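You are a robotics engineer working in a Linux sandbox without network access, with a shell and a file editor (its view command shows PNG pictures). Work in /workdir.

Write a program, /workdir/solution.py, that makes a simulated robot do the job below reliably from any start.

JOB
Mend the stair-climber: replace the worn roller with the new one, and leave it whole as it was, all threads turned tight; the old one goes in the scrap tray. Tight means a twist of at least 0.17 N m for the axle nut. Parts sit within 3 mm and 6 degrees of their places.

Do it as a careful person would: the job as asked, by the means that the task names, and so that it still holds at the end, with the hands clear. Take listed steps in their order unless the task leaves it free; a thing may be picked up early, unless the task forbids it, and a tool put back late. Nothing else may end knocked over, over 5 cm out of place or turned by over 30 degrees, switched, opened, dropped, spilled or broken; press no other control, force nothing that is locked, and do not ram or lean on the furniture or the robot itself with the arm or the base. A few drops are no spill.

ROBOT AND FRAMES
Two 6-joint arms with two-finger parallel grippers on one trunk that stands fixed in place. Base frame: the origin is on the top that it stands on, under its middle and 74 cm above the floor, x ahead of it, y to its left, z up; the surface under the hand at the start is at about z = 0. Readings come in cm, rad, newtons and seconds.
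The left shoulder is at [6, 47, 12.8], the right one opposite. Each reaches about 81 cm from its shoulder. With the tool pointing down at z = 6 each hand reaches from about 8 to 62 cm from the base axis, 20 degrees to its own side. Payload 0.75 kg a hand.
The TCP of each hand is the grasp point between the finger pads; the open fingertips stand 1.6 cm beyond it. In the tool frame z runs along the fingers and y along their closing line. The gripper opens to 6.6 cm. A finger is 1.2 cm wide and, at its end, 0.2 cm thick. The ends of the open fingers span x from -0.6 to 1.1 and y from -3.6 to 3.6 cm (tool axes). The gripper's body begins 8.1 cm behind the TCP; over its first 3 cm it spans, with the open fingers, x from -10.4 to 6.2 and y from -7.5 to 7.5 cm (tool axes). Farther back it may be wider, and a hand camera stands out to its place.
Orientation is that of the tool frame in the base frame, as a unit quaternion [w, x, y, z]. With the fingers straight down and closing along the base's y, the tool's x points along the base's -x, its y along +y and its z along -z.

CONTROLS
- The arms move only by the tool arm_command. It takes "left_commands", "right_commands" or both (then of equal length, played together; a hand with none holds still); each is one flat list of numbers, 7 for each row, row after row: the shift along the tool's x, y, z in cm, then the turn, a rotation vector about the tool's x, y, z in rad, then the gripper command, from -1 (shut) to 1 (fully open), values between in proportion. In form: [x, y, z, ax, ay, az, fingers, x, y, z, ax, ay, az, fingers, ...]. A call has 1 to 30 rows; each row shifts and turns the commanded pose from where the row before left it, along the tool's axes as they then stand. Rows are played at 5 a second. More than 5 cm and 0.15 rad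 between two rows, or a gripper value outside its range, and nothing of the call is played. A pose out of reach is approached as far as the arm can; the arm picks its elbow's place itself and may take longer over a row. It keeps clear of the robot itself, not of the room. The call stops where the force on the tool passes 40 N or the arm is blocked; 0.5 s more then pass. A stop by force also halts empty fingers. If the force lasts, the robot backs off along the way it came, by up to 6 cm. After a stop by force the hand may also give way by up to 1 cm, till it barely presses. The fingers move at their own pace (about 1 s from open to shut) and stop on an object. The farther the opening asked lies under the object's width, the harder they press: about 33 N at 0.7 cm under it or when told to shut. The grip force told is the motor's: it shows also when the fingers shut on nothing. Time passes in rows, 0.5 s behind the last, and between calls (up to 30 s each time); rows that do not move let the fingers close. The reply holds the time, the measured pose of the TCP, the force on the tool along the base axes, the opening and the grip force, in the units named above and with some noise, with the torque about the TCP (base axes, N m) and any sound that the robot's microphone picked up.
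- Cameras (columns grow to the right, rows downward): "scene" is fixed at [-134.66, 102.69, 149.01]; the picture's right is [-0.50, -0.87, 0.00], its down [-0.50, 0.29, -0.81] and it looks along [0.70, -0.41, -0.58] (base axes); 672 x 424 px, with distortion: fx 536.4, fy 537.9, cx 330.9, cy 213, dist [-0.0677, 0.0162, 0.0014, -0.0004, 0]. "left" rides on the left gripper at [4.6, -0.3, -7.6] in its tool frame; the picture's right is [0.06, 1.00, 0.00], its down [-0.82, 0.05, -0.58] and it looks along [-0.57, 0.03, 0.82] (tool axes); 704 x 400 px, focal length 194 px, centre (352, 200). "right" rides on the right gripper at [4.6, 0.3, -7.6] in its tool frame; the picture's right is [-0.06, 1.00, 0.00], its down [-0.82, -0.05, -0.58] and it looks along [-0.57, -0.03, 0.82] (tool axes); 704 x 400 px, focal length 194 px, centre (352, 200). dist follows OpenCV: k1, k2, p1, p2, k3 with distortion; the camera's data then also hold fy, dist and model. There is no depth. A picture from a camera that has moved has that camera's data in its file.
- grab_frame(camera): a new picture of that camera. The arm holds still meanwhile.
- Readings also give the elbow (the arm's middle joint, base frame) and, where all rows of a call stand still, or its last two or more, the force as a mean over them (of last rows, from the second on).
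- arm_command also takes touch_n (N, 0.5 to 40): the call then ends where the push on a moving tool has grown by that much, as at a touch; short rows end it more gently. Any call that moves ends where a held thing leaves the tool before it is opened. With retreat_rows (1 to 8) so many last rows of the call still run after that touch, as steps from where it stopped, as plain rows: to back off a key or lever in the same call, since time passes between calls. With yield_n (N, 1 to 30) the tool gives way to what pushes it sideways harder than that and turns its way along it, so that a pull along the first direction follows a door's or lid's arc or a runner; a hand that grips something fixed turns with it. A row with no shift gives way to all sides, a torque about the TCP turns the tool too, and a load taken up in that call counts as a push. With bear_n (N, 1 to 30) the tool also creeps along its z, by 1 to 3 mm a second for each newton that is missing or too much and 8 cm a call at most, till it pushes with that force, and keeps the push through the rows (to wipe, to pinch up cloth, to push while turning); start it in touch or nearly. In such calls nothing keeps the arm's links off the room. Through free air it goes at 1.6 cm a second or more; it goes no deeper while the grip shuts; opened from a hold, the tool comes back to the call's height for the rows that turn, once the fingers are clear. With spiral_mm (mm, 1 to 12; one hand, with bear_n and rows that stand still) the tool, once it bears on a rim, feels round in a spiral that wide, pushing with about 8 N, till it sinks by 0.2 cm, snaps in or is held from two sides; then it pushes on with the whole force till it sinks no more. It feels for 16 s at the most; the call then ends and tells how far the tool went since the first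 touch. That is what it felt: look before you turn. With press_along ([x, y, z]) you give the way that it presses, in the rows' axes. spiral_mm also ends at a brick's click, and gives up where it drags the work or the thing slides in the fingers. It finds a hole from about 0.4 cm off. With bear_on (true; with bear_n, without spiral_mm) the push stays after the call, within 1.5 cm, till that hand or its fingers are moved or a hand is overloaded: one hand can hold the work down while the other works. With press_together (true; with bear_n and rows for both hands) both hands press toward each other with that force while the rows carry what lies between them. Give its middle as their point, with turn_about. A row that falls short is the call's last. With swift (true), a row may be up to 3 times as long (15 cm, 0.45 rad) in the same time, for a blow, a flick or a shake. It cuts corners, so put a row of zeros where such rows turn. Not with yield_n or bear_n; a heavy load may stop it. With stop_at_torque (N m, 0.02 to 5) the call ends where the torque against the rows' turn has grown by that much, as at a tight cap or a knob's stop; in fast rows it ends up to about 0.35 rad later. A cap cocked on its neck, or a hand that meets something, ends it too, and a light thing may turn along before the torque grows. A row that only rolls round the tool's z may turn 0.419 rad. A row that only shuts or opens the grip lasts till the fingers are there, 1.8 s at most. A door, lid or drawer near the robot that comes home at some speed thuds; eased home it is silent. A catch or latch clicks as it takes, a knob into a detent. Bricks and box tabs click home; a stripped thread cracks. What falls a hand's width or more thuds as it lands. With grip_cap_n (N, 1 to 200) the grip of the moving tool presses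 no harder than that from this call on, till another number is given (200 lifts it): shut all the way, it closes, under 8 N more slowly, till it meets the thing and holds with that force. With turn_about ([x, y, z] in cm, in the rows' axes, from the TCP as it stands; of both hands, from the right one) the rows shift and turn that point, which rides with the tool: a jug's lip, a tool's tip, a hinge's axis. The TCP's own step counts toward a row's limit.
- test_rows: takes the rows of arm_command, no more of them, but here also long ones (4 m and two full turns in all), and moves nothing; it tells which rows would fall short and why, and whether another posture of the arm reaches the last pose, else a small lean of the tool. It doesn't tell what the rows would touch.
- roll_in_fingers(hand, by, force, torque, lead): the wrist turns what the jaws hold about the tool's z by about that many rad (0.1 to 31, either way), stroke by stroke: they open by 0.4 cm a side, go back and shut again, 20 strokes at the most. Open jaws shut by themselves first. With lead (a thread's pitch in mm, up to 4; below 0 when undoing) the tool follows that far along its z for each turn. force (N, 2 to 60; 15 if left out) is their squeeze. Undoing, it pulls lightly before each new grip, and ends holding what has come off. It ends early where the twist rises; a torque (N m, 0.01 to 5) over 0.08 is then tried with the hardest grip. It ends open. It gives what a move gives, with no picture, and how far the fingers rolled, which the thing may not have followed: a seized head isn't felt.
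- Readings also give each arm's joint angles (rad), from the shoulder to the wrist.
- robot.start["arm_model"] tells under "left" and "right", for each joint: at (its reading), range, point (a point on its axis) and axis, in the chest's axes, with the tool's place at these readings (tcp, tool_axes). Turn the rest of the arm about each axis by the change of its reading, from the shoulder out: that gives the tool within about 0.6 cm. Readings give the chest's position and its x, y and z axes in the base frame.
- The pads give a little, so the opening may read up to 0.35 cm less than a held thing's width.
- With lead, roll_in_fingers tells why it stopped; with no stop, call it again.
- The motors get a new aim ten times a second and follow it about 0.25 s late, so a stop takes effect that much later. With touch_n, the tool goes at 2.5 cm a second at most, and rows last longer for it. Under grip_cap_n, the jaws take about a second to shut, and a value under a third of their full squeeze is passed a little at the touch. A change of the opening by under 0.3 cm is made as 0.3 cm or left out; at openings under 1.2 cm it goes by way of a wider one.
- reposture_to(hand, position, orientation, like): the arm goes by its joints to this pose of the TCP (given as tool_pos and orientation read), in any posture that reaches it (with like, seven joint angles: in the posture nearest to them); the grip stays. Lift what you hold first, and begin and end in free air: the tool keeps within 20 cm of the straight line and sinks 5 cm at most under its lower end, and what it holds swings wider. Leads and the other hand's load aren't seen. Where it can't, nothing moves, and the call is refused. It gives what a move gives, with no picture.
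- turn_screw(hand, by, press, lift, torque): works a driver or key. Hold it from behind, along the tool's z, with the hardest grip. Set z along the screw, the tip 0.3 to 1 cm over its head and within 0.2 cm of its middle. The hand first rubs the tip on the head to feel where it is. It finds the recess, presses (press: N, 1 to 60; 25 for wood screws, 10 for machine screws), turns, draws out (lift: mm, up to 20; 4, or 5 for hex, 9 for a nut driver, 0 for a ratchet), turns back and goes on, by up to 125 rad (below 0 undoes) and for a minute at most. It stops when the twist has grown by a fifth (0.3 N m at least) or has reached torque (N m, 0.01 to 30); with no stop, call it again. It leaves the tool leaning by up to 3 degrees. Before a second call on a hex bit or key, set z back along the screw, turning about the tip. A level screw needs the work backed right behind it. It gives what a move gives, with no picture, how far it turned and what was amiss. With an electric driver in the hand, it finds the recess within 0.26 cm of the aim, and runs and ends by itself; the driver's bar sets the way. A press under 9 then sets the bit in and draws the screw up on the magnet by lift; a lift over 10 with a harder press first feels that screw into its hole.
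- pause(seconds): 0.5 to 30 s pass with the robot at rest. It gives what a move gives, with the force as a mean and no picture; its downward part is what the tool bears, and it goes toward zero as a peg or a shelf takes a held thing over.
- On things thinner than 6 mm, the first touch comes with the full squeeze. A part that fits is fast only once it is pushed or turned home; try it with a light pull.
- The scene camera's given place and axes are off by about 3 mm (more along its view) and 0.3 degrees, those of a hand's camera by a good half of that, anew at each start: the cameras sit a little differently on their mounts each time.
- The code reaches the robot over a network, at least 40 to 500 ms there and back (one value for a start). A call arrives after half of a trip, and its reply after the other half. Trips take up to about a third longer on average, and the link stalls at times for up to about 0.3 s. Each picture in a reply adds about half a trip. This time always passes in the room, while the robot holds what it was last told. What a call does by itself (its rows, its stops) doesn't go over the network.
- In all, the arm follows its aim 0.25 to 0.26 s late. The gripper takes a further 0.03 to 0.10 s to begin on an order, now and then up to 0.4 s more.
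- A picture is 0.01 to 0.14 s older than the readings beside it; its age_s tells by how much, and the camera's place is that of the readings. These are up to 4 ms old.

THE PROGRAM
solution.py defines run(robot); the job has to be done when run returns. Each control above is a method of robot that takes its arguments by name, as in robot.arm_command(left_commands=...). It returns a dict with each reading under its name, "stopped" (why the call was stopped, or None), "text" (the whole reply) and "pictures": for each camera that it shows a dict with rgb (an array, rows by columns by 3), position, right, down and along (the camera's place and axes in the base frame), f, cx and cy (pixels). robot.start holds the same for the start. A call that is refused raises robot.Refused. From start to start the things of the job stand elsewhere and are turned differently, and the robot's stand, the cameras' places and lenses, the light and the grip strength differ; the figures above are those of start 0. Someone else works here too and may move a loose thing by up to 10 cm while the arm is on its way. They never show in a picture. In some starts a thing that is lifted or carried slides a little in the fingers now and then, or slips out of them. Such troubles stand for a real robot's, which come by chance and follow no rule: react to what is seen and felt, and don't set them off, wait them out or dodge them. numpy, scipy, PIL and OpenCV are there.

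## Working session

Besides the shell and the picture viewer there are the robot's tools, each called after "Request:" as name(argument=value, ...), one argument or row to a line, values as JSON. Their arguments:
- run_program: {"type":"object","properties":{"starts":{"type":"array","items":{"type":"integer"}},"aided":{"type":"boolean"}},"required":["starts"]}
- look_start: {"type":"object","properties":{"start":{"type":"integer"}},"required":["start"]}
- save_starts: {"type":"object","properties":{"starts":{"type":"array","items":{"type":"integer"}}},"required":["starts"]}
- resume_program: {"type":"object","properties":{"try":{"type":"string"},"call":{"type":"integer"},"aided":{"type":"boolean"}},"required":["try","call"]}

Start 0 reads:
clock: 0.0
left_tool_pos: [39.65, 47.05, 25.77]
left_orientation: [-0.006, 0.001, 1.0, 0.0]
left_wrist_force: [0.0, 0.0, 0.3]
left_torque: [-0.03, -0.01, 0.0]
left_width: 6.6
left_finger_force: 0.1
left_joint angles: [-0.002, -0.065, 0.0, 1.548, 0.0, 1.67, -0.003]
left_elbow: [10.0, 47.0, 43.11]
right_tool_pos: [35.1, -30.77, 26.25]
right_orientation: [-0.003, 0.001, 1.0, -0.002]
right_wrist_force: [0.9, -1.2, 0.7]
right_torque: [0.0, 0.04, 0.01]
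right_width: 6.6
right_finger_force: 0.1
right_joint angles: [0.51, -0.075, 0.0, 1.545, 0.0, 1.681, 0.51]
right_elbow: [9.2, -45.21, 43.21]
chest position: [0.0, -0.02, 12.8]
chest axes: [[1.0, -0.0004, 0.0], [0.0004, 1.0, 0.0], [0.0, 0.0, 1.0]]
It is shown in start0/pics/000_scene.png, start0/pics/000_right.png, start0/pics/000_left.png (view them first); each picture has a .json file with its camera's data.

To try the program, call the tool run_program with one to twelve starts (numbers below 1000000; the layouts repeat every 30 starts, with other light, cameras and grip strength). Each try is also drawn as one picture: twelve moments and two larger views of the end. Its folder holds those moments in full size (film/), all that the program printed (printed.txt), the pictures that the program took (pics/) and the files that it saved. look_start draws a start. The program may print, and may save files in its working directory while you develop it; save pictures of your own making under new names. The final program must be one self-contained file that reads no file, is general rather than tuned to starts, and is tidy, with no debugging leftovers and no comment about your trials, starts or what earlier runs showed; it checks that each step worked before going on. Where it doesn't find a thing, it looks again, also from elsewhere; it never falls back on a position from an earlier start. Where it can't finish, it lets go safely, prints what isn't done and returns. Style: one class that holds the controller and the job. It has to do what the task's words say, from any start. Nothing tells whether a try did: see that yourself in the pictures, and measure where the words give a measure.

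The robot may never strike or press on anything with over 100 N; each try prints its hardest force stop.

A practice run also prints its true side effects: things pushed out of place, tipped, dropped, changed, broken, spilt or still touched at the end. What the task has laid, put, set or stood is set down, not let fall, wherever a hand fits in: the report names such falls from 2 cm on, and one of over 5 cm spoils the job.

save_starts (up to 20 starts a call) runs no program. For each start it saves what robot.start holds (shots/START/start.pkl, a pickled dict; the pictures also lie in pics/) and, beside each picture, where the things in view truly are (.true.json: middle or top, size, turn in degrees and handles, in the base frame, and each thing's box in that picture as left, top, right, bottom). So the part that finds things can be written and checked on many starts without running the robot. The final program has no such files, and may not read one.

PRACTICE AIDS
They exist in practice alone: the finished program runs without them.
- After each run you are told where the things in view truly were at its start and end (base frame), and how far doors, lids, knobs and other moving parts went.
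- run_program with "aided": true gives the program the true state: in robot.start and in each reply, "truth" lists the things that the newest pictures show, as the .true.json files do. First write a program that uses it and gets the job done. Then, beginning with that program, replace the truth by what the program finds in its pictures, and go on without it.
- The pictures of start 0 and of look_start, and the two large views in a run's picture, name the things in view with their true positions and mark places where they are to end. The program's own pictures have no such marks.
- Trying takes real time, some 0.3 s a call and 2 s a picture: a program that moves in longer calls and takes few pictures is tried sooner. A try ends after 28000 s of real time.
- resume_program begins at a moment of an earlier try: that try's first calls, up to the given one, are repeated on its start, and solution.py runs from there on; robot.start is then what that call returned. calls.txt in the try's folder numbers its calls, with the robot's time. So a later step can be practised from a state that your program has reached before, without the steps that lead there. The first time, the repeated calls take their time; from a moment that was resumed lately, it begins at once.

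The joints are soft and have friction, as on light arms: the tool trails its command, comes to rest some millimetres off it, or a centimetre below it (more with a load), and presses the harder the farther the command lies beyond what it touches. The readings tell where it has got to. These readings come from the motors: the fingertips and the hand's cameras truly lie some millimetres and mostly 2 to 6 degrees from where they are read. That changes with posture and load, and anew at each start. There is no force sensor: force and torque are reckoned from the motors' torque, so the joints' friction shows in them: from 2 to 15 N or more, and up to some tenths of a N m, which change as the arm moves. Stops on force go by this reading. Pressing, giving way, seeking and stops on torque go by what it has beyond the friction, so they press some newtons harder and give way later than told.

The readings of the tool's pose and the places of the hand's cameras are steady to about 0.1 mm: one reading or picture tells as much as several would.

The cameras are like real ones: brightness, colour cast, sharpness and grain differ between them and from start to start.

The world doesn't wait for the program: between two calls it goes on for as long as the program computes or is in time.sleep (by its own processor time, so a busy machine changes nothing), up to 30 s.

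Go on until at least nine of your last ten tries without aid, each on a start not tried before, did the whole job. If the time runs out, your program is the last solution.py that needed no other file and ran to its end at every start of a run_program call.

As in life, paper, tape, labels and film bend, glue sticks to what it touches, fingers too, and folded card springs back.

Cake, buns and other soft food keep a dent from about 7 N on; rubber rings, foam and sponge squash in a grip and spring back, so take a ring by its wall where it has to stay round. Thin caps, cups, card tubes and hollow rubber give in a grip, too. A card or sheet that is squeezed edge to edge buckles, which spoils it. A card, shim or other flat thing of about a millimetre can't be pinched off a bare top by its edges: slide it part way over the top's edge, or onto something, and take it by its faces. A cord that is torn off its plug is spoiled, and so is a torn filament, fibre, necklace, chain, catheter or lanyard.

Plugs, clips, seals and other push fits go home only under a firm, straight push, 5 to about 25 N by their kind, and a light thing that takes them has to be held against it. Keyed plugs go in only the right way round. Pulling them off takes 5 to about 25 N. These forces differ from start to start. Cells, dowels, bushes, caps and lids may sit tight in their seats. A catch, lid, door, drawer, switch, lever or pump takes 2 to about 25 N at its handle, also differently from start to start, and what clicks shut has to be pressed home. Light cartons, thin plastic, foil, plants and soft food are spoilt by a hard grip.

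```bash
cd /workdir; ls -laR . | head -50; cat start0/pics/*.json; nproc; free -g; python3 -c "import cv2, numpy, scipy; print(cv2.__version__, numpy.__version__, scipy.__version__)"
```

```text
.:
total 16
drwxr-xr-x  4 agent agent 4096 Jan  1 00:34 .
drwxr-xr-x 22 root  root  4096 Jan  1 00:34 ..
drwxr-xr-x  2 agent agent 4096 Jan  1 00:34 pics
drwxr-xr-x  3 agent agent 4096 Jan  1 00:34 start0

./pics:
total 8
drwxr-xr-x 2 agent agent 4096 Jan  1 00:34 .
drwxr-xr-x 4 agent agent 4096 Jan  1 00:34 ..

./start0:
total 12
drwxr-xr-x 3 agent agent 4096 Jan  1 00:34 .
drwxr-xr-x 4 agent agent 4096 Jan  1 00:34 ..
drwxr-xr-x 2 agent agent 4096 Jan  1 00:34 pics

./start0/pics:
total 1276
drwxr-xr-x 2 agent agent   4096 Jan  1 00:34 .
drwxr-xr-x 3 agent agent   4096 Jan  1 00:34 ..
-rw-r--r-- 1 agent agent    196 Jan  1  1970 000_left.json
-rw-r--r-- 1 agent agent 373039 Jan  1  1970 000_left.png
-rw-r--r-- 1 agent agent    197 Jan  1  1970 000_right.json
-rw-r--r-- 1 agent agent 445196 Jan  1  1970 000_right.png
-rw-r--r-- 1 agent agent    278 Jan  1  1970 000_scene.json
-rw-r--r-- 1 agent agent 460770 Jan  1  1970 000_scene.png
{"position": [35.09, 46.77, 33.45], "right": [-0.0598, 0.9982, -0.0017], "down": [0.8233, 0.0503, 0.5653], "along": [0.5644, 0.0324, -0.8249], "f": 193.6, "cx": 352.0, "cy": 200.0, "age_s": 0.032}{"position": [30.54, -30.51, 33.96], "right": [0.0599, 0.9982, -0.0068], "down": [0.8205, -0.0453, 0.5699], "along": [0.5686, -0.0398, -0.8216], "f": 193.6, "cx": 352.0, "cy": 200.0, "age_s": 0.03}{"position": [-134.66, 102.69, 149.01], "right": [-0.501, -0.8655, 0.0], "down": [-0.5042, 0.2919, -0.8128], "along": [0.7034, -0.4072, -0.5826], "f": 536.4, "cx": 330.9, "cy": 213.0, "fy": 537.9, "dist": [-0.0677, 0.0162, 0.0014, -0.0004, 0], "model": "radial",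 "age_s": 0.056}2
               total        used        free      shared  buff/cache   available
Mem:               3           0           3           0           0           3
Swap:              0           0           0
4.12.0 2.3.5 1.16.1
```

View /workdir/start0/pics/000_scene.png

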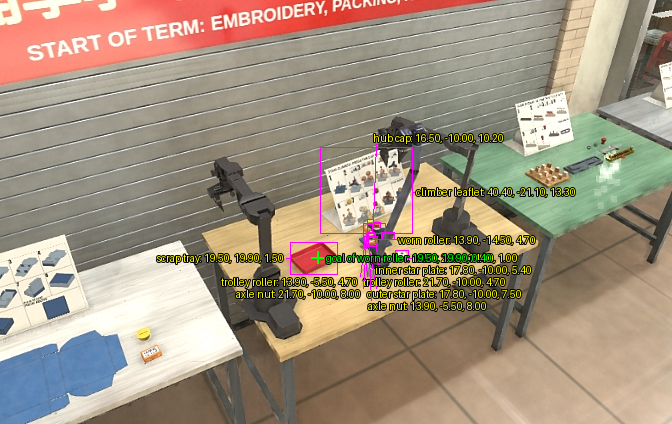

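View /workdir/start0/pics/000_right.png

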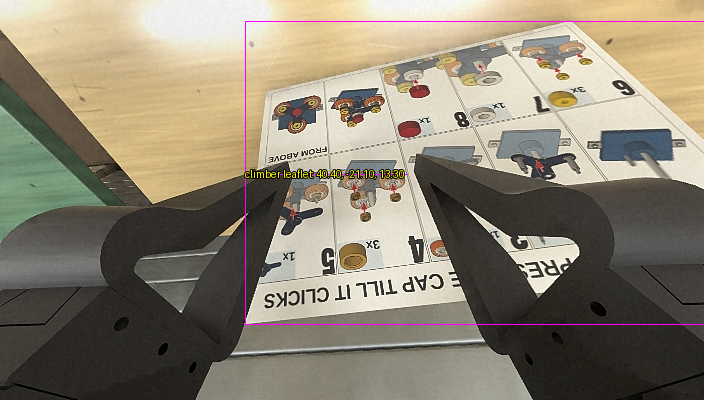

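View /workdir/start0/pics/000_left.png

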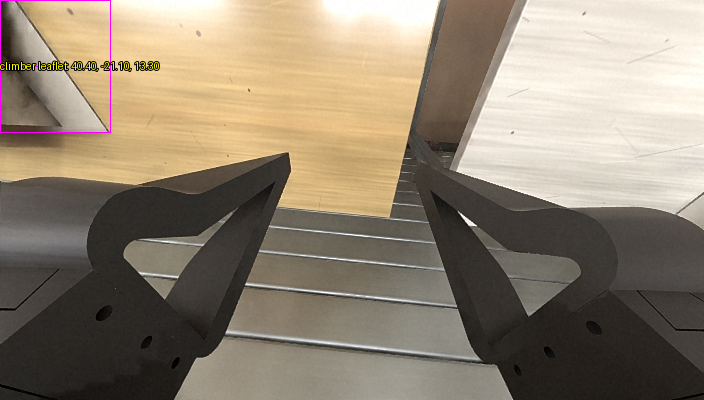

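Request:
save_starts(
  starts=[0,1,2,3,4,5,6,7,8,9,10,11,12,13,14,15,16,17,18,19],
)

```text
shots/0: start.pkl, pics/000_scene.true.json, pics/000_right.true.json, pics/000_left.true.json
shots/1: start.pkl, pics/000_scene.true.json, pics/000_right.true.json, pics/000_left.true.json
shots/2: start.pkl, pics/000_scene.true.json, pics/000_right.true.json, pics/000_left.true.json
shots/3: start.pkl, pics/000_scene.true.json, pics/000_right.true.json, pics/000_left.true.json
shots/4: start.pkl, pics/000_scene.true.json, pics/000_right.true.json, pics/000_left.true.json
shots/5: start.pkl, pics/000_scene.true.json, pics/000_right.true.json, pics/000_left.true.json
shots/6: start.pkl, pics/000_scene.true.json, pics/000_right.true.json, pics/000_left.true.json
shots/7: start.pkl, pics/000_scene.true.json, pics/000_right.true.json, pics/000_left.true.json
shots/8: start.pkl, pics/000_scene.true.json, pics/000_right.true.json, pics/000_left.true.json
shots/9: start.pkl, pics/000_scene.true.json, pics/000_right.true.json, pics/000_left.true.json
shots/10: start.pkl, pics/000_scene.true.json, pics/000_right.true.json, pics/000_left.true.json
shots/11: start.pkl, pics/000_scene.true.json, pics/000_right.true.json, pics/000_left.true.json
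shots/12: start.pkl, pics/000_scene.true.json, pics/000_right.true.json, pics/000_left.true.json
shots/13: start.pkl, pics/000_scene.true.json, pics/000_right.true.json, pics/000_left.true.json
shots/14: start.pkl, pics/000_scene.true.json, pics/000_right.true.json, pics/000_left.true.json
shots/15: start.pkl, pics/000_scene.true.json, pics/000_right.true.json, pics/000_left.true.json
shots/16: start.pkl, pics/000_scene.true.json, pics/000_right.true.json, pics/000_left.true.json
shots/17: start.pkl, pics/000_scene.true.json, pics/000_right.true.json, pics/000_left.true.json
shots/18: start.pkl, pics/000_scene.true.json, pics/000_right.true.json, pics/000_left.true.json
shots/19: start.pkl, pics/000_scene.true.json, pics/000_right.true.json, pics/000_left.true.json
```

```bash
cd /workdir; ls shots/0 shots/0/pics; python3 -c "
import json
d=json.load(open('shots/0/pics/000_scene.true.json'))
print(type(d))
for x in (d if isinstance(d,list) else d.items()): print(x)
import pickle
s=pickle.load(open('shots/0/start.pkl','rb'))
for k,v in s.items():
    if k!='pictures': print(k,':',v)
    else:
        for c,p in v.items(): print(c,{a:(b if a!='rgb' else b.shape) for a,b in p.items()})
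"
```

```text
shots/0:
pics
start.pkl

shots/0/pics:
000_left.json
000_left.png
000_left.true.json
000_right.json
000_right.png
000_right.true.json
000_scene.json
000_scene.png
000_scene.true.json
<class 'dict'>
('time_s', 0.0)
('things', [{'name': 'inner star plate', 'centre': [17.8, -10.0, 5.4], 'size': [11.6, 10.4, 4.8], 'yaw': -90.0, 'tilt': 0, 'foot_top_z': [3.0, 7.8], 'box': [375, 233, 382, 239]}, {'name': 'trolley roller', 'centre': [21.7, -10.0, 4.7], 'size': [5.6, 5.5, 2.0], 'yaw': -90.0, 'tilt': 0, 'foot_top_z': [3.7, 5.7], 'box': [363, 223, 372, 233]}, {'name': 'trolley roller', 'centre': [13.9, -5.5, 4.7], 'size': [5.6, 5.5, 2.0], 'yaw': -90.0, 'tilt': 0, 'foot_top_z': [3.7, 5.7], 'box': [364, 236, 377, 246]}, {'name': 'roller', 'centre': [2.6, -14.3, 1.0], 'size': [5.6, 5.5, 2.0], 'yaw': -66.0, 'tilt': 0, 'foot_top_z': [0.0, 2.0], 'box': [395, 250, 408, 261]}, {'name': 'outer star plate', 'centre': [17.8, -10.0, 7.5], 'size': [11.5, 10.4, 1.5], 'yaw': -90.0, 'tilt': 0, 'foot_top_z': [6.7, 8.2], 'box': [367, 223, 385, 239]}, {'name': 'axle nut', 'centre': [21.7, -10.0, 8.0], 'size': [2.5, 2.5, 1.6], 'yaw': -90.0, 'tilt': 0, 'foot_top_z': [7.2, 8.8], 'box': [367, 219, 373, 224]}, {'name': 'axle nut', 'centre': [13.9, -5.5, 8.0], 'size': [2.5, 2.5, 1.6], 'yaw': -90.0, 'tilt': 0, 'foot_top_z': [7.2, 8.8], 'box': [368, 232, 374, 237]}, {'name': 'hub cap', 'centre': [16.5, -10.0, 10.2], 'size': [2.8, 2.8, 1.8], 'yaw': -90.0, 'tilt': 0, 'foot_top_z': [9.3, 11.1], 'box': [373, 222, 380, 227]}, {'name': 'worn roller', 'centre': [13.9, -14.5, 4.7], 'size': [5.6, 5.5, 2.0], 'yaw': -90.0, 'tilt': 0, 'foot_top_z': [3.7, 5.7], 'box': [381, 232, 394, 239]}, {'name': 'scrap', 'top': [19.5, 19.9, 0.4], 'size': [16.4, 11.4], 'yaw': -85.0}, {'name': 'climber leaflet', 'centre':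 [40.4, -21.1, 13.3], 'size': [42.0, 19.3, 26.5], 'yaw': -85.0, 'tilt': 0, 'foot_top_z': [0.0, 26.5], 'box': [320, 147, 412, 233]}, {'name': 'scrap tray', 'centre': [19.5, 19.9, 1.5], 'size': [17.0, 12.0, 3.0], 'yaw': -85.0, 'tilt': 0, 'foot_top_z': [0.0, 3.0], 'box': [290, 242, 337, 274]}])
stopped : None
text : clock: 0.0
left_tool_pos: [39.65, 47.05, 25.77]
left_orientation: [-0.006, 0.001, 1.0, 0.0]
left_wrist_force: [0.0, 0.0, 0.3]
left_torque: [-0.03, -0.01, 0.0]
left_width: 6.6
left_finger_force: 0.1
left_joint angles: [-0.002, -0.065, 0.0, 1.548, 0.0, 1.67, -0.003]
left_elbow: [10.0, 47.0, 43.11]
right_tool_pos: [35.1, -30.77, 26.25]
right_orientation: [-0.003, 0.001, 1.0, -0.002]
right_wrist_force: [0.9, -1.2, 0.7]
right_torque: [0.0, 0.04, 0.01]
right_width: 6.6
right_finger_force: 0.1
right_joint angles: [0.51, -0.075, 0.0, 1.545, 0.0, 1.681, 0.51]
right_elbow: [9.2, -45.21, 43.21]
chest position: [0.0, -0.02, 12.8]
chest axes: [[1.0, -0.0004, 0.0], [0.0004, 1.0, 0.0], [0.0, 0.0, 1.0]]
clock : 0.0
left_tool_pos : [39.65, 47.05, 25.77]
left_orientation : [-0.006, 0.001, 1.0, 0.0]
left_wrist_force : [0.0, 0.0, 0.3]
left_torque : [-0.03, -0.01, 0.0]
left_width : 6.6
left_finger_force : 0.1
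left_joint angles : [-0.002, -0.065, 0.0, 1.548, 0.0, 1.67, -0.003]
left_elbow : [10.0, 47.0, 43.11]
right_tool_pos : [35.1, -30.77, 26.25]
right_orientation : [-0.003, 0.001, 1.0, -0.002]
right_wrist_force : [0.9, -1.2, 0.7]
right_torque : [0.0, 0.04, 0.01]
right_width : 6.6
right_finger_force : 0.1
right_joint angles : [0.51, -0.075, 0.0, 1.545, 0.0, 1.681, 0.51]
right_elbow : [9.2, -45.21, 43.21]
chest position : [0.0, -0.02, 12.8]
chest axes : [[1.0, -0.0004, 0.0], [0.0004, 1.0, 0.0], [0.0, 0.0, 1.0]]
scene {'position': array([-134.66,  102.69,  149.01]), 'right': array([-0.501 , -0.8655,  0.    ]), 'down': array([-0.5042,  0.2919, -0.8128]), 'along': array([ 0.7034, -0.4072, -0.5826]), 'f': 536.4, 'cx': 330.9, 'cy': 213.0, 'fy': 537.9, 'dist': array([-0.0677,  0.0162,  0.0014, -0.0004,  0.    ]), 'model': 'radial', 'age_s': 0.056, 'rgb': (424, 672, 3)}
right {'position': array([ 30.54, -30.51,  33.96]), 'right': array([ 0.0599,  0.9982, -0.0068]), 'down': array([ 0.8205, -0.0453,  0.5699]), 'along': array([ 0.5686, -0.0398, -0.8216]), 'f': 193.6, 'cx': 352.0, 'cy': 200.0, 'age_s': 0.03, 'rgb': (400, 704, 3)}
left {'position': array([35.09, 46.77, 33.45]), 'right': array([-0.0598,  0.9982, -0.0017]), 'down': array([0.8233, 0.0503, 0.5653]), 'along': array([ 0.5644,  0.0324, -0.8249]), 'f': 193.6, 'cx': 352.0, 'cy': 200.0, 'age_s': 0.032, 'rgb': (400, 704, 3)}
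arm_model : {'left': {'at': [-0.00227, -0.0651, 0.00017, 1.54846, 0.00035, 1.67063, -0.00384], 'range': [[-3.05433, 3.05433], [-1.81514, 1.22173], [0.0, 0.0], [0.03491, 3.10669], [-3.05433, 3.05433], [-1.8326, 2.19911], [-3.05433, 3.05433]], 'point': [[6.0, 47.0, -4.8], [6.0, 47.0, 0.0], [6.0, 47.0, 0.0], [9.99, 47.01, 30.33], [29.92, 47.06, 32.07], [39.88, 47.08, 32.94], [39.75, 47.07, 22.47]], 'axis': [[0.0, 0.0, -1.0], [-0.0023, 1.0, 0.0], [0.0, 0.0, 0.0], [-0.0023, 1.0, 0.0], [-0.9962, -0.0023, -0.0872], [-0.0023, 1.0, -0.0004], [0.0126, 0.0005, 0.9999]], 'slides': [False, False, False, False, False, False, False], 'tcp': [39.64, 47.07, 12.97], 'tool_axes': [[-0.9999, 0.0007, 0.0118], [0.0007, 1.0, -0.0005], [-0.0118, -0.0005, -0.9999]]}, 'right': {'at': [0.50911, -0.07557, 0.0, 1.54427, -0.00017, 1.68162, 0.50929], 'range': [[-3.05433, 3.05433], [-1.81514, 1.22173], [0.0, 0.0], [0.03491, 3.10669], [-3.05433, 3.05433], [-1.8326, 2.19911], [-3.05433, 3.05433]], 'point': [[6.0, -47.0, -4.8], [6.0, -47.0, 0.0], [6.0, -47.0, 0.0], [9.21, -45.21, 30.37], [26.58, -35.51, 32.41], [35.26, -30.66, 33.42], [35.19, -30.71, 22.95]], 'axis': [[0.0, 0.0, 1.0], [-0.4874, 0.8732, 0.0], [0.0, 0.0, 0.0], [-0.4874, 0.8732, 0.0], [0.8686, 0.4849, 0.1019], [-0.4874, 0.8732, -0.0002], [-0.0075, -0.0044, -1.0]], 'slides': [False, False, False, False, False, False, False], 'tcp': [35.12, -30.75, 13.45], 'tool_axes': [[-1.0, 0.0009, 0.0067], [0.0009, 1.0, -0.0045], [-0.0067, -0.0044, -1.0]]}}
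```

```bash
cd /workdir; cat > tr.py <<'E'
import json,sys,pickle
for i in map(int,sys.argv[1:]):
    d=json.load(open(f'shots/{i}/pics/000_scene.true.json'))
    s=pickle.load(open(f'shots/{i}/start.pkl','rb'))
    print('---',i,s['left_tool_pos'],s['right_tool_pos'],s['chest position'], s['pictures']['scene']['position'], s['arm_model']['left']['point'][0])
    for t in d['things']:
        print('  ',t['name'],t.get('centre',t.get('top')),t['size'],t['yaw'],t.get('foot_top_z'))
E
python3 tr.py 1 2 3 4 5 6 7
python3 -c "
from PIL import Image
im=Image.new('RGB',(672*3,424*3))
for i in range(9):
    im.paste(Image.open(f'shots/{i}/pics/000_scene.png'),(672*(i%3),424*(i//3)))
im.save('m.png')
"
```

```text
--- 1 [34.9, 6.26, 26.12] [32.79, -26.01, 28.88] [-0.02, 0.01, 12.79] [-87.17 144.35 155.02] [6.0, 47.0, -4.8]
   inner star plate [27.8, -10.0, 5.4] [11.6, 10.4, 4.8] -90.0 [3.0, 7.8]
   trolley roller [31.7, -10.0, 4.7] [5.6, 5.5, 2.0] -90.0 [3.7, 5.7]
   brass spacer [31.7, -10.0, 6.2] [2.1, 2.1, 1.0] -90.0 [5.7, 6.7]
   trolley roller [23.9, -5.5, 4.7] [5.6, 5.5, 2.0] -90.0 [3.7, 5.7]
   roller [22.1, -29.3, 1.0] [5.6, 5.5, 2.0] 121.0 [0.0, 2.0]
   outer star plate [27.8, -10.0, 7.5] [11.5, 10.4, 1.5] -90.0 [6.7, 8.2]
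   hub collar [26.5, -10.0, 8.7] [3.0, 3.0, 1.0] -90.0 [8.2, 9.2]
   axle nut [31.7, -10.0, 8.0] [2.5, 2.5, 1.6] -90.0 [7.2, 8.8]
   axle nut [23.9, -5.5, 8.0] [2.5, 2.5, 1.6] -90.0 [7.2, 8.8]
   axle nut [23.9, -14.5, 8.0] [2.5, 2.5, 1.6] -90.0 [7.2, 8.8]
   hub cap [26.5, -10.0, 10.2] [2.8, 2.8, 1.8] -90.0 [9.3, 11.1]
   worn roller [23.9, -14.5, 4.7] [5.6, 5.5, 2.0] -90.0 [3.7, 5.7]
   scrap [14.1, 14.9, 0.4] [16.4, 11.4] -124.0 None
   climber leaflet [48.9, 3.5, 13.3] [42.0, 19.3, 26.5] -82.0 [0.0, 26.5]
   scrap tray [14.1, 14.9, 1.5] [17.0, 12.0, 3.0] -124.0 [0.0, 3.0]
--- 2 [28.95, 2.45, 25.98] [33.63, -24.87, 26.21] [-0.01, -0.01, 12.8] [-9.38 -1.76 65.35] [6.0, 47.0, -4.8]
   inner star plate [27.8, -10.0, 5.4] [11.6, 10.4, 4.8] -90.0 [3.0, 7.8]
   trolley roller [31.7, -10.0, 4.7] [5.6, 5.5, 2.0] -90.0 [3.7, 5.7]
   trolley roller [23.9, -5.5, 4.7] [5.6, 5.5, 2.0] -90.0 [3.7, 5.7]
   roller [17.0, -18.3, 1.0] [5.6, 5.5, 2.0] -169.0 [0.0, 2.0]
   outer star plate [27.8, -10.0, 7.5] [11.5, 10.4, 1.5] -90.0 [6.7, 8.2]
   hub collar [26.5, -10.0, 8.7] [3.0, 3.0, 1.0] -90.0 [8.2, 9.2]
   axle nut [31.7, -10.0, 8.0] [2.5, 2.5, 1.6] -90.0 [7.2, 8.8]
   axle nut [23.9, -5.5, 8.0] [2.5, 2.5, 1.6] -90.0 [7.2, 8.8]
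   axle nut [23.9, -14.5, 8.0] [2.5, 2.5, 1.6] -90.0 [7.2, 8.8]
   hub cap [26.5, -10.0, 10.2] [2.8, 2.8, 1.8] -90.0 [9.3, 11.1]
   worn roller [23.9, -14.5, 4.7] [5.6, 5.5, 2.0] -90.0 [3.7, 5.7]
   scrap [18.1, 10.9, 0.4] [16.4, 11.4] -102.0 None
   scrap tray [18.1, 10.9, 1.5] [17.0, 12.0, 3.0] -102.0 [0.0, 3.0]
   climber leaflet [53.8, -3.4, 13.3] [42.0, 19.3, 26.5] -79.0 [0.0, 26.5]
--- 3 [28.74, 4.57, 25.99] [33.64, -24.98, 26.24] [-0.01, 0.02, 12.8] [-10.65   2.86  64.59] [6.0, 47.0, -4.8]
   inner star plate [12.8, -5.0, 5.4] [11.6, 10.4, 4.8] -90.0 [3.0, 7.8]
   trolley roller [16.7, -5.0, 4.7] [5.6, 5.5, 2.0] -90.0 [3.7, 5.7]
   trolley roller [8.9, -0.5, 4.7] [5.6, 5.5, 2.0] -90.0 [3.7, 5.7]
   roller [6.8, -16.9, 1.0] [5.6, 5.5, 2.0] 81.0 [0.0, 2.0]
   outer star plate [12.8, -5.0, 7.5] [11.5, 10.4, 1.5] -90.0 [6.7, 8.2]
   hub collar [11.5, -5.0, 8.7] [3.0, 3.0, 1.0] -90.0 [8.2, 9.2]
   axle nut [16.7, -5.0, 8.0] [2.5, 2.5, 1.6] -90.0 [7.2, 8.8]
   axle nut [8.9, -0.5, 8.0] [2.5, 2.5, 1.6] -90.0 [7.2, 8.8]
   axle nut [8.9, -9.5, 8.0] [2.5, 2.5, 1.6] -90.0 [7.2, 8.8]
   hub cap [11.5, -5.0, 10.2] [2.8, 2.8, 1.8] -90.0 [9.3, 11.1]
   worn roller [8.9, -9.5, 4.7] [5.6, 5.5, 2.0] -90.0 [3.7, 5.7]
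   scrap [7.0, 16.4, 0.4] [16.4, 11.4] -61.0 None
   climber leaflet [38.0, 2.0, 13.3] [42.0, 19.3, 26.5] -99.0 [0.0, 26.5]
   scrap tray [7.0, 16.4, 1.5] [17.0, 12.0, 3.0] -61.0 [0.0, 3.0]
--- 4 [28.95, 2.09, 26.02] [27.46, -31.53, 35.9] [0.0, -0.01, 12.81] [-52.65  24.11  78.21] [6.0, 47.0, -4.8]
   inner star plate [17.8, -10.0, 5.4] [11.6, 10.4, 4.8] -90.0 [3.0, 7.8]
   trolley roller [21.7, -10.0, 4.7] [5.6, 5.5, 2.0] -90.0 [3.7, 5.7]
   brass spacer [21.7, -10.0, 6.2] [2.1, 2.1, 1.0] -90.0 [5.7, 6.7]
   trolley roller [13.9, -5.5, 4.7] [5.6, 5.5, 2.0] -90.0 [3.7, 5.7]
   brass spacer [13.9, -5.5, 6.2] [2.1, 2.1, 1.0] -90.0 [5.7, 6.7]
   roller [6.7, -14.6, 1.0] [5.6, 5.5, 2.0] -25.0 [0.0, 2.0]
   brass spacer [13.9, -14.5, 6.2] [2.1, 2.1, 1.0] -90.0 [5.7, 6.7]
   outer star plate [17.8, -10.0, 7.5] [11.5, 10.4, 1.5] -90.0 [6.7, 8.2]
   hub collar [16.5, -10.0, 8.7] [3.0, 3.0, 1.0] -90.0 [8.2, 9.2]
   axle nut [21.7, -10.0, 8.0] [2.5, 2.5, 1.6] -90.0 [7.2, 8.8]
   axle nut [13.9, -5.5, 8.0] [2.5, 2.5, 1.6] -90.0 [7.2, 8.8]
   axle nut [13.9, -14.5, 8.0] [2.5, 2.5, 1.6] -90.0 [7.2, 8.8]
   hub cap [16.5, -10.0, 10.2] [2.8, 2.8, 1.8] -90.0 [9.3, 11.1]
   worn roller [13.9, -14.5, 4.7] [5.6, 5.5, 2.0] -90.0 [3.7, 5.7]
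   scrap [20.2, 16.3, 0.4] [16.4, 11.4] -97.0 None
   climber leaflet [45.4, 2.4, 13.3] [42.0, 19.3, 26.5] -86.0 [0.0, 26.5]
--- 5 [35.02, 5.67, 26.12] [33.55, -25.0, 26.2] [0.01, -0.01, 12.79] [-70.8   56.35  95.08] [6.0, 47.0, -4.8]
   inner star plate [27.8, -10.0, 5.4] [11.6, 10.4, 4.8] -90.0 [3.0, 7.8]
   trolley roller [31.7, -10.0, 4.7] [5.6, 5.5, 2.0] -90.0 [3.7, 5.7]
   brass spacer [31.7, -10.0, 6.2] [2.1, 2.1, 1.0] -90.0 [5.7, 6.7]
   trolley roller [23.9, -5.5, 4.7] [5.6, 5.5, 2.0] -90.0 [3.7, 5.7]
   roller [21.8, -22.1, 1.0] [5.6, 5.5, 2.0] -175.0 [0.0, 2.0]
   outer star plate [27.8, -10.0, 7.5] [11.5, 10.4, 1.5] -90.0 [6.7, 8.2]
   hub collar [26.5, -10.0, 8.7] [3.0, 3.0, 1.0] -90.0 [8.2, 9.2]
   axle nut [31.7, -10.0, 8.0] [2.5, 2.5, 1.6] -90.0 [7.2, 8.8]
   axle nut [23.9, -5.5, 8.0] [2.5, 2.5, 1.6] -90.0 [7.2, 8.8]
   axle nut [23.9, -14.5, 8.0] [2.5, 2.5, 1.6] -90.0 [7.2, 8.8]
   hub cap [26.5, -10.0, 10.2] [2.8, 2.8, 1.8] -90.0 [9.3, 11.1]
   worn roller [23.9, -14.5, 4.7] [5.6, 5.5, 2.0] -90.0 [3.7, 5.7]
   scrap [16.5, 16.9, 0.4] [16.4, 11.4] -115.0 None
   climber leaflet [47.8, -8.4, 13.3] [42.0, 19.3, 26.5] -87.0 [0.0, 26.5]
   scrap tray [16.5, 16.9, 1.5] [17.0, 12.0, 3.0] -115.0 [0.0, 3.0]
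--- 6 [28.88, 2.91, 25.89] [27.02, -22.91, 31.47] [0.01, 0.0, 12.8] [-32.56  45.05 107.11] [6.0, 47.0, -4.8]
   inner star plate [17.8, -10.0, 5.4] [11.6, 10.4, 4.8] -90.0 [3.0, 7.8]
   trolley roller [21.7, -10.0, 4.7] [5.6, 5.5, 2.0] -90.0 [3.7, 5.7]
   brass spacer [21.7, -10.0, 6.2] [2.1, 2.1, 1.0] -90.0 [5.7, 6.7]
   trolley roller [13.9, -5.5, 4.7] [5.6, 5.5, 2.0] -90.0 [3.7, 5.7]
   roller [5.7, -26.7, 1.0] [5.6, 5.5, 2.0] -85.0 [0.0, 2.0]
   outer star plate [17.8, -10.0, 7.5] [11.5, 10.4, 1.5] -90.0 [6.7, 8.2]
   hub collar [16.5, -10.0, 8.7] [3.0, 3.0, 1.0] -90.0 [8.2, 9.2]
   axle nut [21.7, -10.0, 8.0] [2.5, 2.5, 1.6] -90.0 [7.2, 8.8]
   axle nut [13.9, -5.5, 8.0] [2.5, 2.5, 1.6] -90.0 [7.2, 8.8]
   axle nut [13.9, -14.5, 8.0] [2.5, 2.5, 1.6] -90.0 [7.2, 8.8]
   hub cap [16.5, -10.0, 10.2] [2.8, 2.8, 1.8] -90.0 [9.3, 11.1]
   worn roller [13.9, -14.5, 4.7] [5.6, 5.5, 2.0] -90.0 [3.7, 5.7]
   scrap [19.3, 21.3, 0.4] [16.4, 11.4] -108.0 None
   climber leaflet [43.5, 1.5, 13.3] [42.0, 19.3, 26.5] -95.0 [0.0, 26.5]
   scrap tray [19.3, 21.3, 1.5] [17.0, 12.0, 3.0] -108.0 [0.0, 3.0]
--- 7 [30.07, 46.97, 32.58] [33.11, -39.49, 33.04] [-0.0, -0.01, 12.8] [-53.99  74.73  90.55] [6.0, 47.0, -4.8]
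   inner star plate [17.8, -10.0, 5.4] [11.6, 10.4, 4.8] -90.0 [3.0, 7.8]
   trolley roller [21.7, -10.0, 4.7] [5.6, 5.5, 2.0] -90.0 [3.7, 5.7]
   trolley roller [13.9, -5.5, 4.7] [5.6, 5.5, 2.0] -90.0 [3.7, 5.7]
   brass spacer [13.9, -5.5, 6.2] [2.1, 2.1, 1.0] -90.0 [5.7, 6.7]
   roller [3.1, -23.5, 1.0] [5.6, 5.5, 2.0] -178.0 [0.0, 2.0]
   outer star plate [17.8, -10.0, 7.5] [11.5, 10.4, 1.5] -90.0 [6.7, 8.2]
   hub collar [16.5, -10.0, 8.7] [3.0, 3.0, 1.0] -90.0 [8.2, 9.2]
   axle nut [21.7, -10.0, 8.0] [2.5, 2.5, 1.6] -90.0 [7.2, 8.8]
   axle nut [13.9, -5.5, 8.0] [2.5, 2.5, 1.6] -90.0 [7.2, 8.8]
   axle nut [13.9, -14.5, 8.0] [2.5, 2.5, 1.6] -90.0 [7.2, 8.8]
   hub cap [16.5, -10.0, 10.2] [2.8, 2.8, 1.8] -90.0 [9.3, 11.1]
   worn roller [13.9, -14.5, 4.7] [5.6, 5.5, 2.0] -90.0 [3.7, 5.7]
   scrap [20.4, 16.3, 0.4] [16.4, 11.4] -76.0 None
```

View /workdir/m.png

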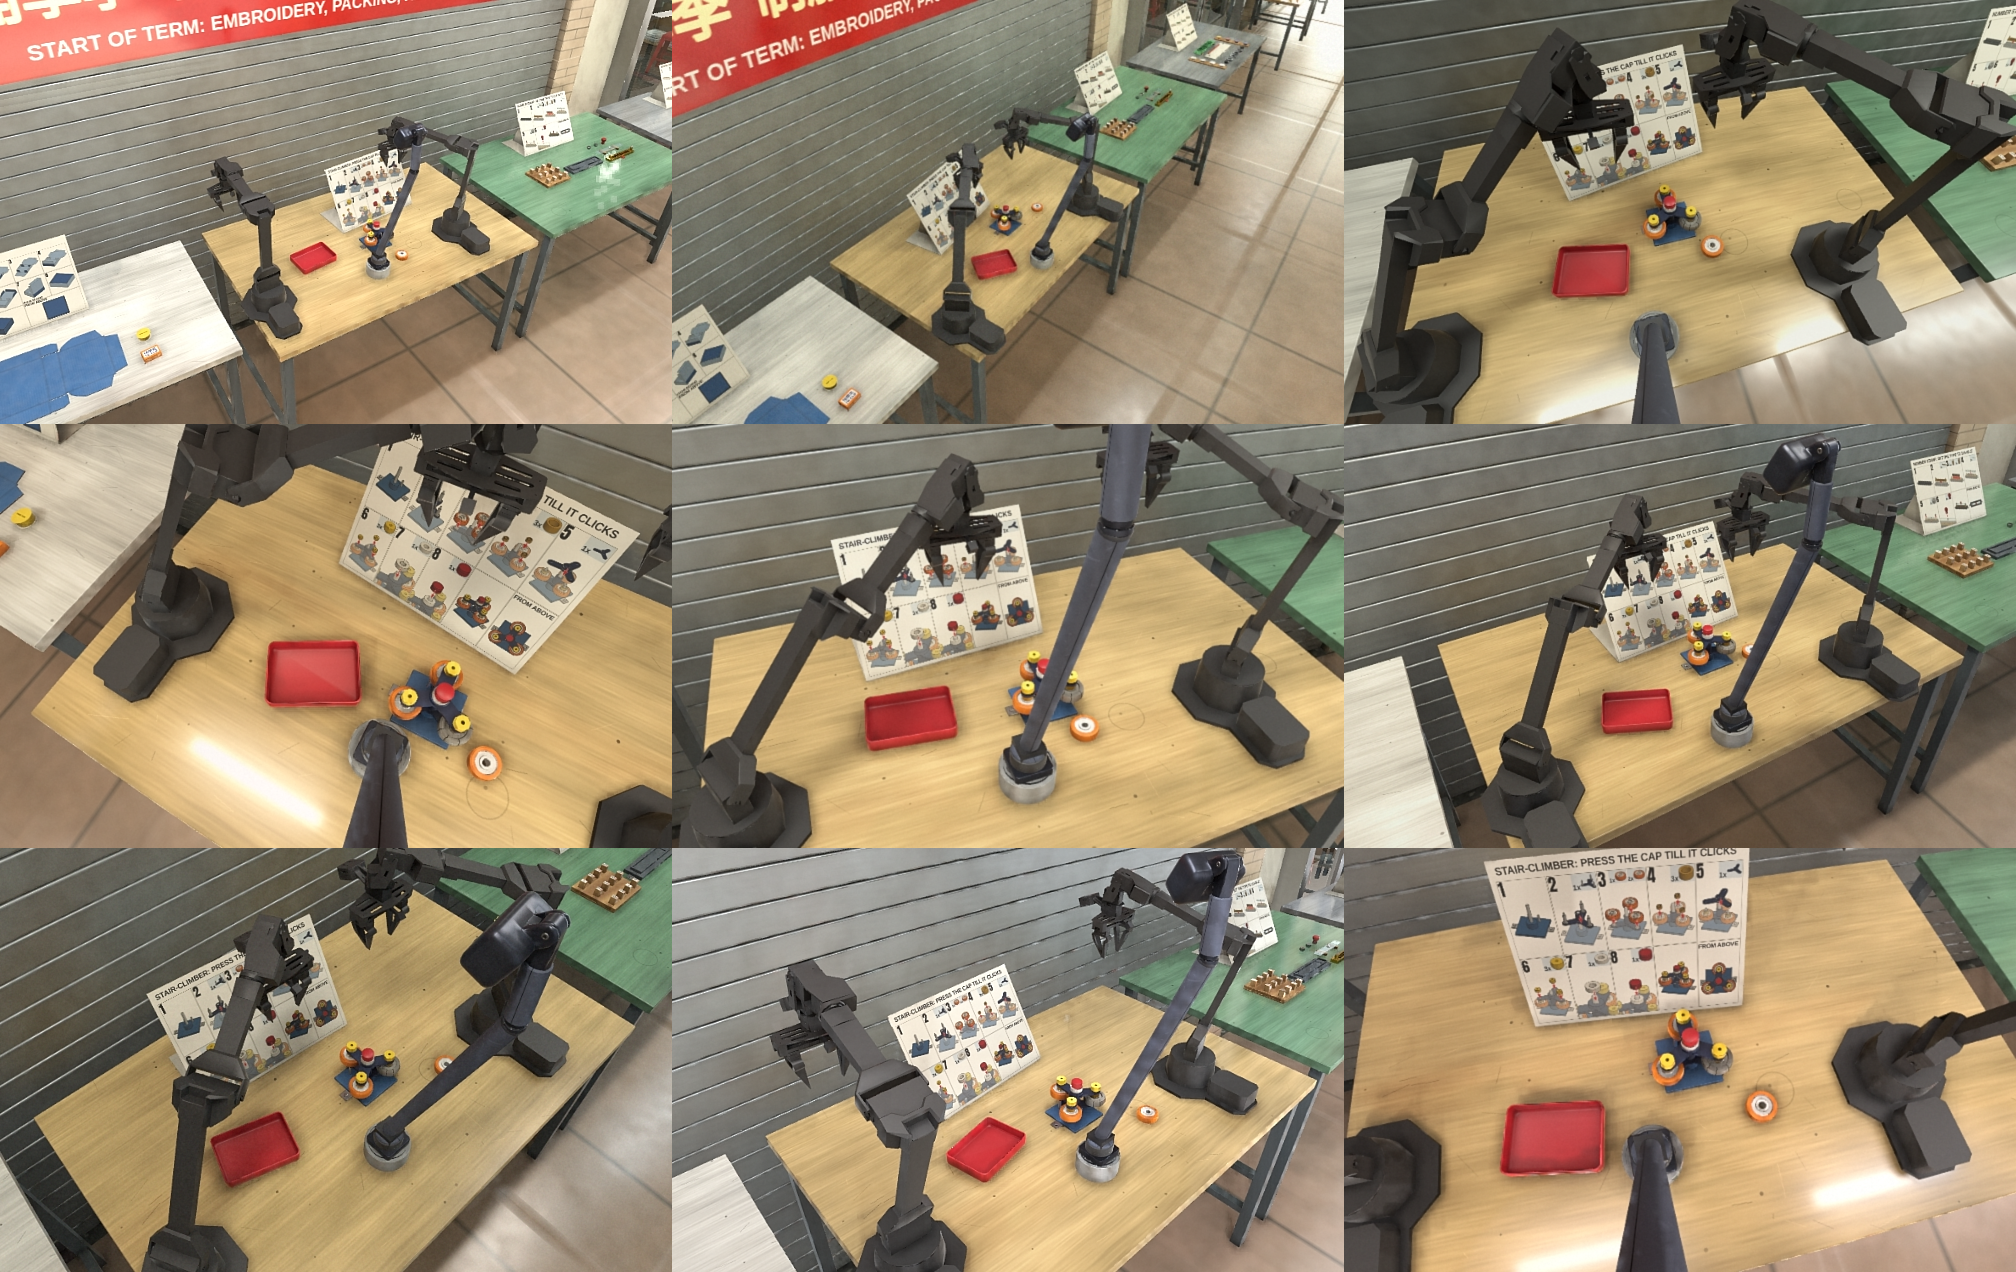

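Request:
save_starts(
  starts=[20,21,22,23,24,25,26,27,28,29,30,31,32,33,34,35,36,37,38,39],
)

```text
shots/20: start.pkl, pics/000_scene.true.json, pics/000_right.true.json, pics/000_left.true.json
shots/21: start.pkl, pics/000_scene.true.json, pics/000_right.true.json, pics/000_left.true.json
shots/22: start.pkl, pics/000_scene.true.json, pics/000_right.true.json, pics/000_left.true.json
shots/23: start.pkl, pics/000_scene.true.json, pics/000_right.true.json, pics/000_left.true.json
shots/24: start.pkl, pics/000_scene.true.json, pics/000_right.true.json, pics/000_left.true.json
shots/25: start.pkl, pics/000_scene.true.json, pics/000_right.true.json, pics/000_left.true.json
shots/26: start.pkl, pics/000_scene.true.json, pics/000_right.true.json, pics/000_left.true.json
shots/27: start.pkl, pics/000_scene.true.json, pics/000_right.true.json, pics/000_left.true.json
shots/28: start.pkl, pics/000_scene.true.json, pics/000_right.true.json, pics/000_left.true.json
shots/29: start.pkl, pics/000_scene.true.json, pics/000_right.true.json, pics/000_left.true.json
shots/30: start.pkl, pics/000_scene.true.json, pics/000_right.true.json, pics/000_left.true.json
shots/31: start.pkl, pics/000_scene.true.json, pics/000_right.true.json, pics/000_left.true.json
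shots/32: start.pkl, pics/000_scene.true.json, pics/000_right.true.json, pics/000_left.true.json
shots/33: start.pkl, pics/000_scene.true.json, pics/000_right.true.json, pics/000_left.true.json
shots/34: start.pkl, pics/000_scene.true.json, pics/000_right.true.json, pics/000_left.true.json
shots/35: start.pkl, pics/000_scene.true.json, pics/000_right.true.json, pics/000_left.true.json
shots/36: start.pkl, pics/000_scene.true.json, pics/000_right.true.json, pics/000_left.true.json
shots/37: start.pkl, pics/000_scene.true.json, pics/000_right.true.json, pics/000_left.true.json
shots/38: start.pkl, pics/000_scene.true.json, pics/000_right.true.json, pics/000_left.true.json
shots/39: start.pkl, pics/000_scene.true.json, pics/000_right.true.json, pics/000_left.true.json
```

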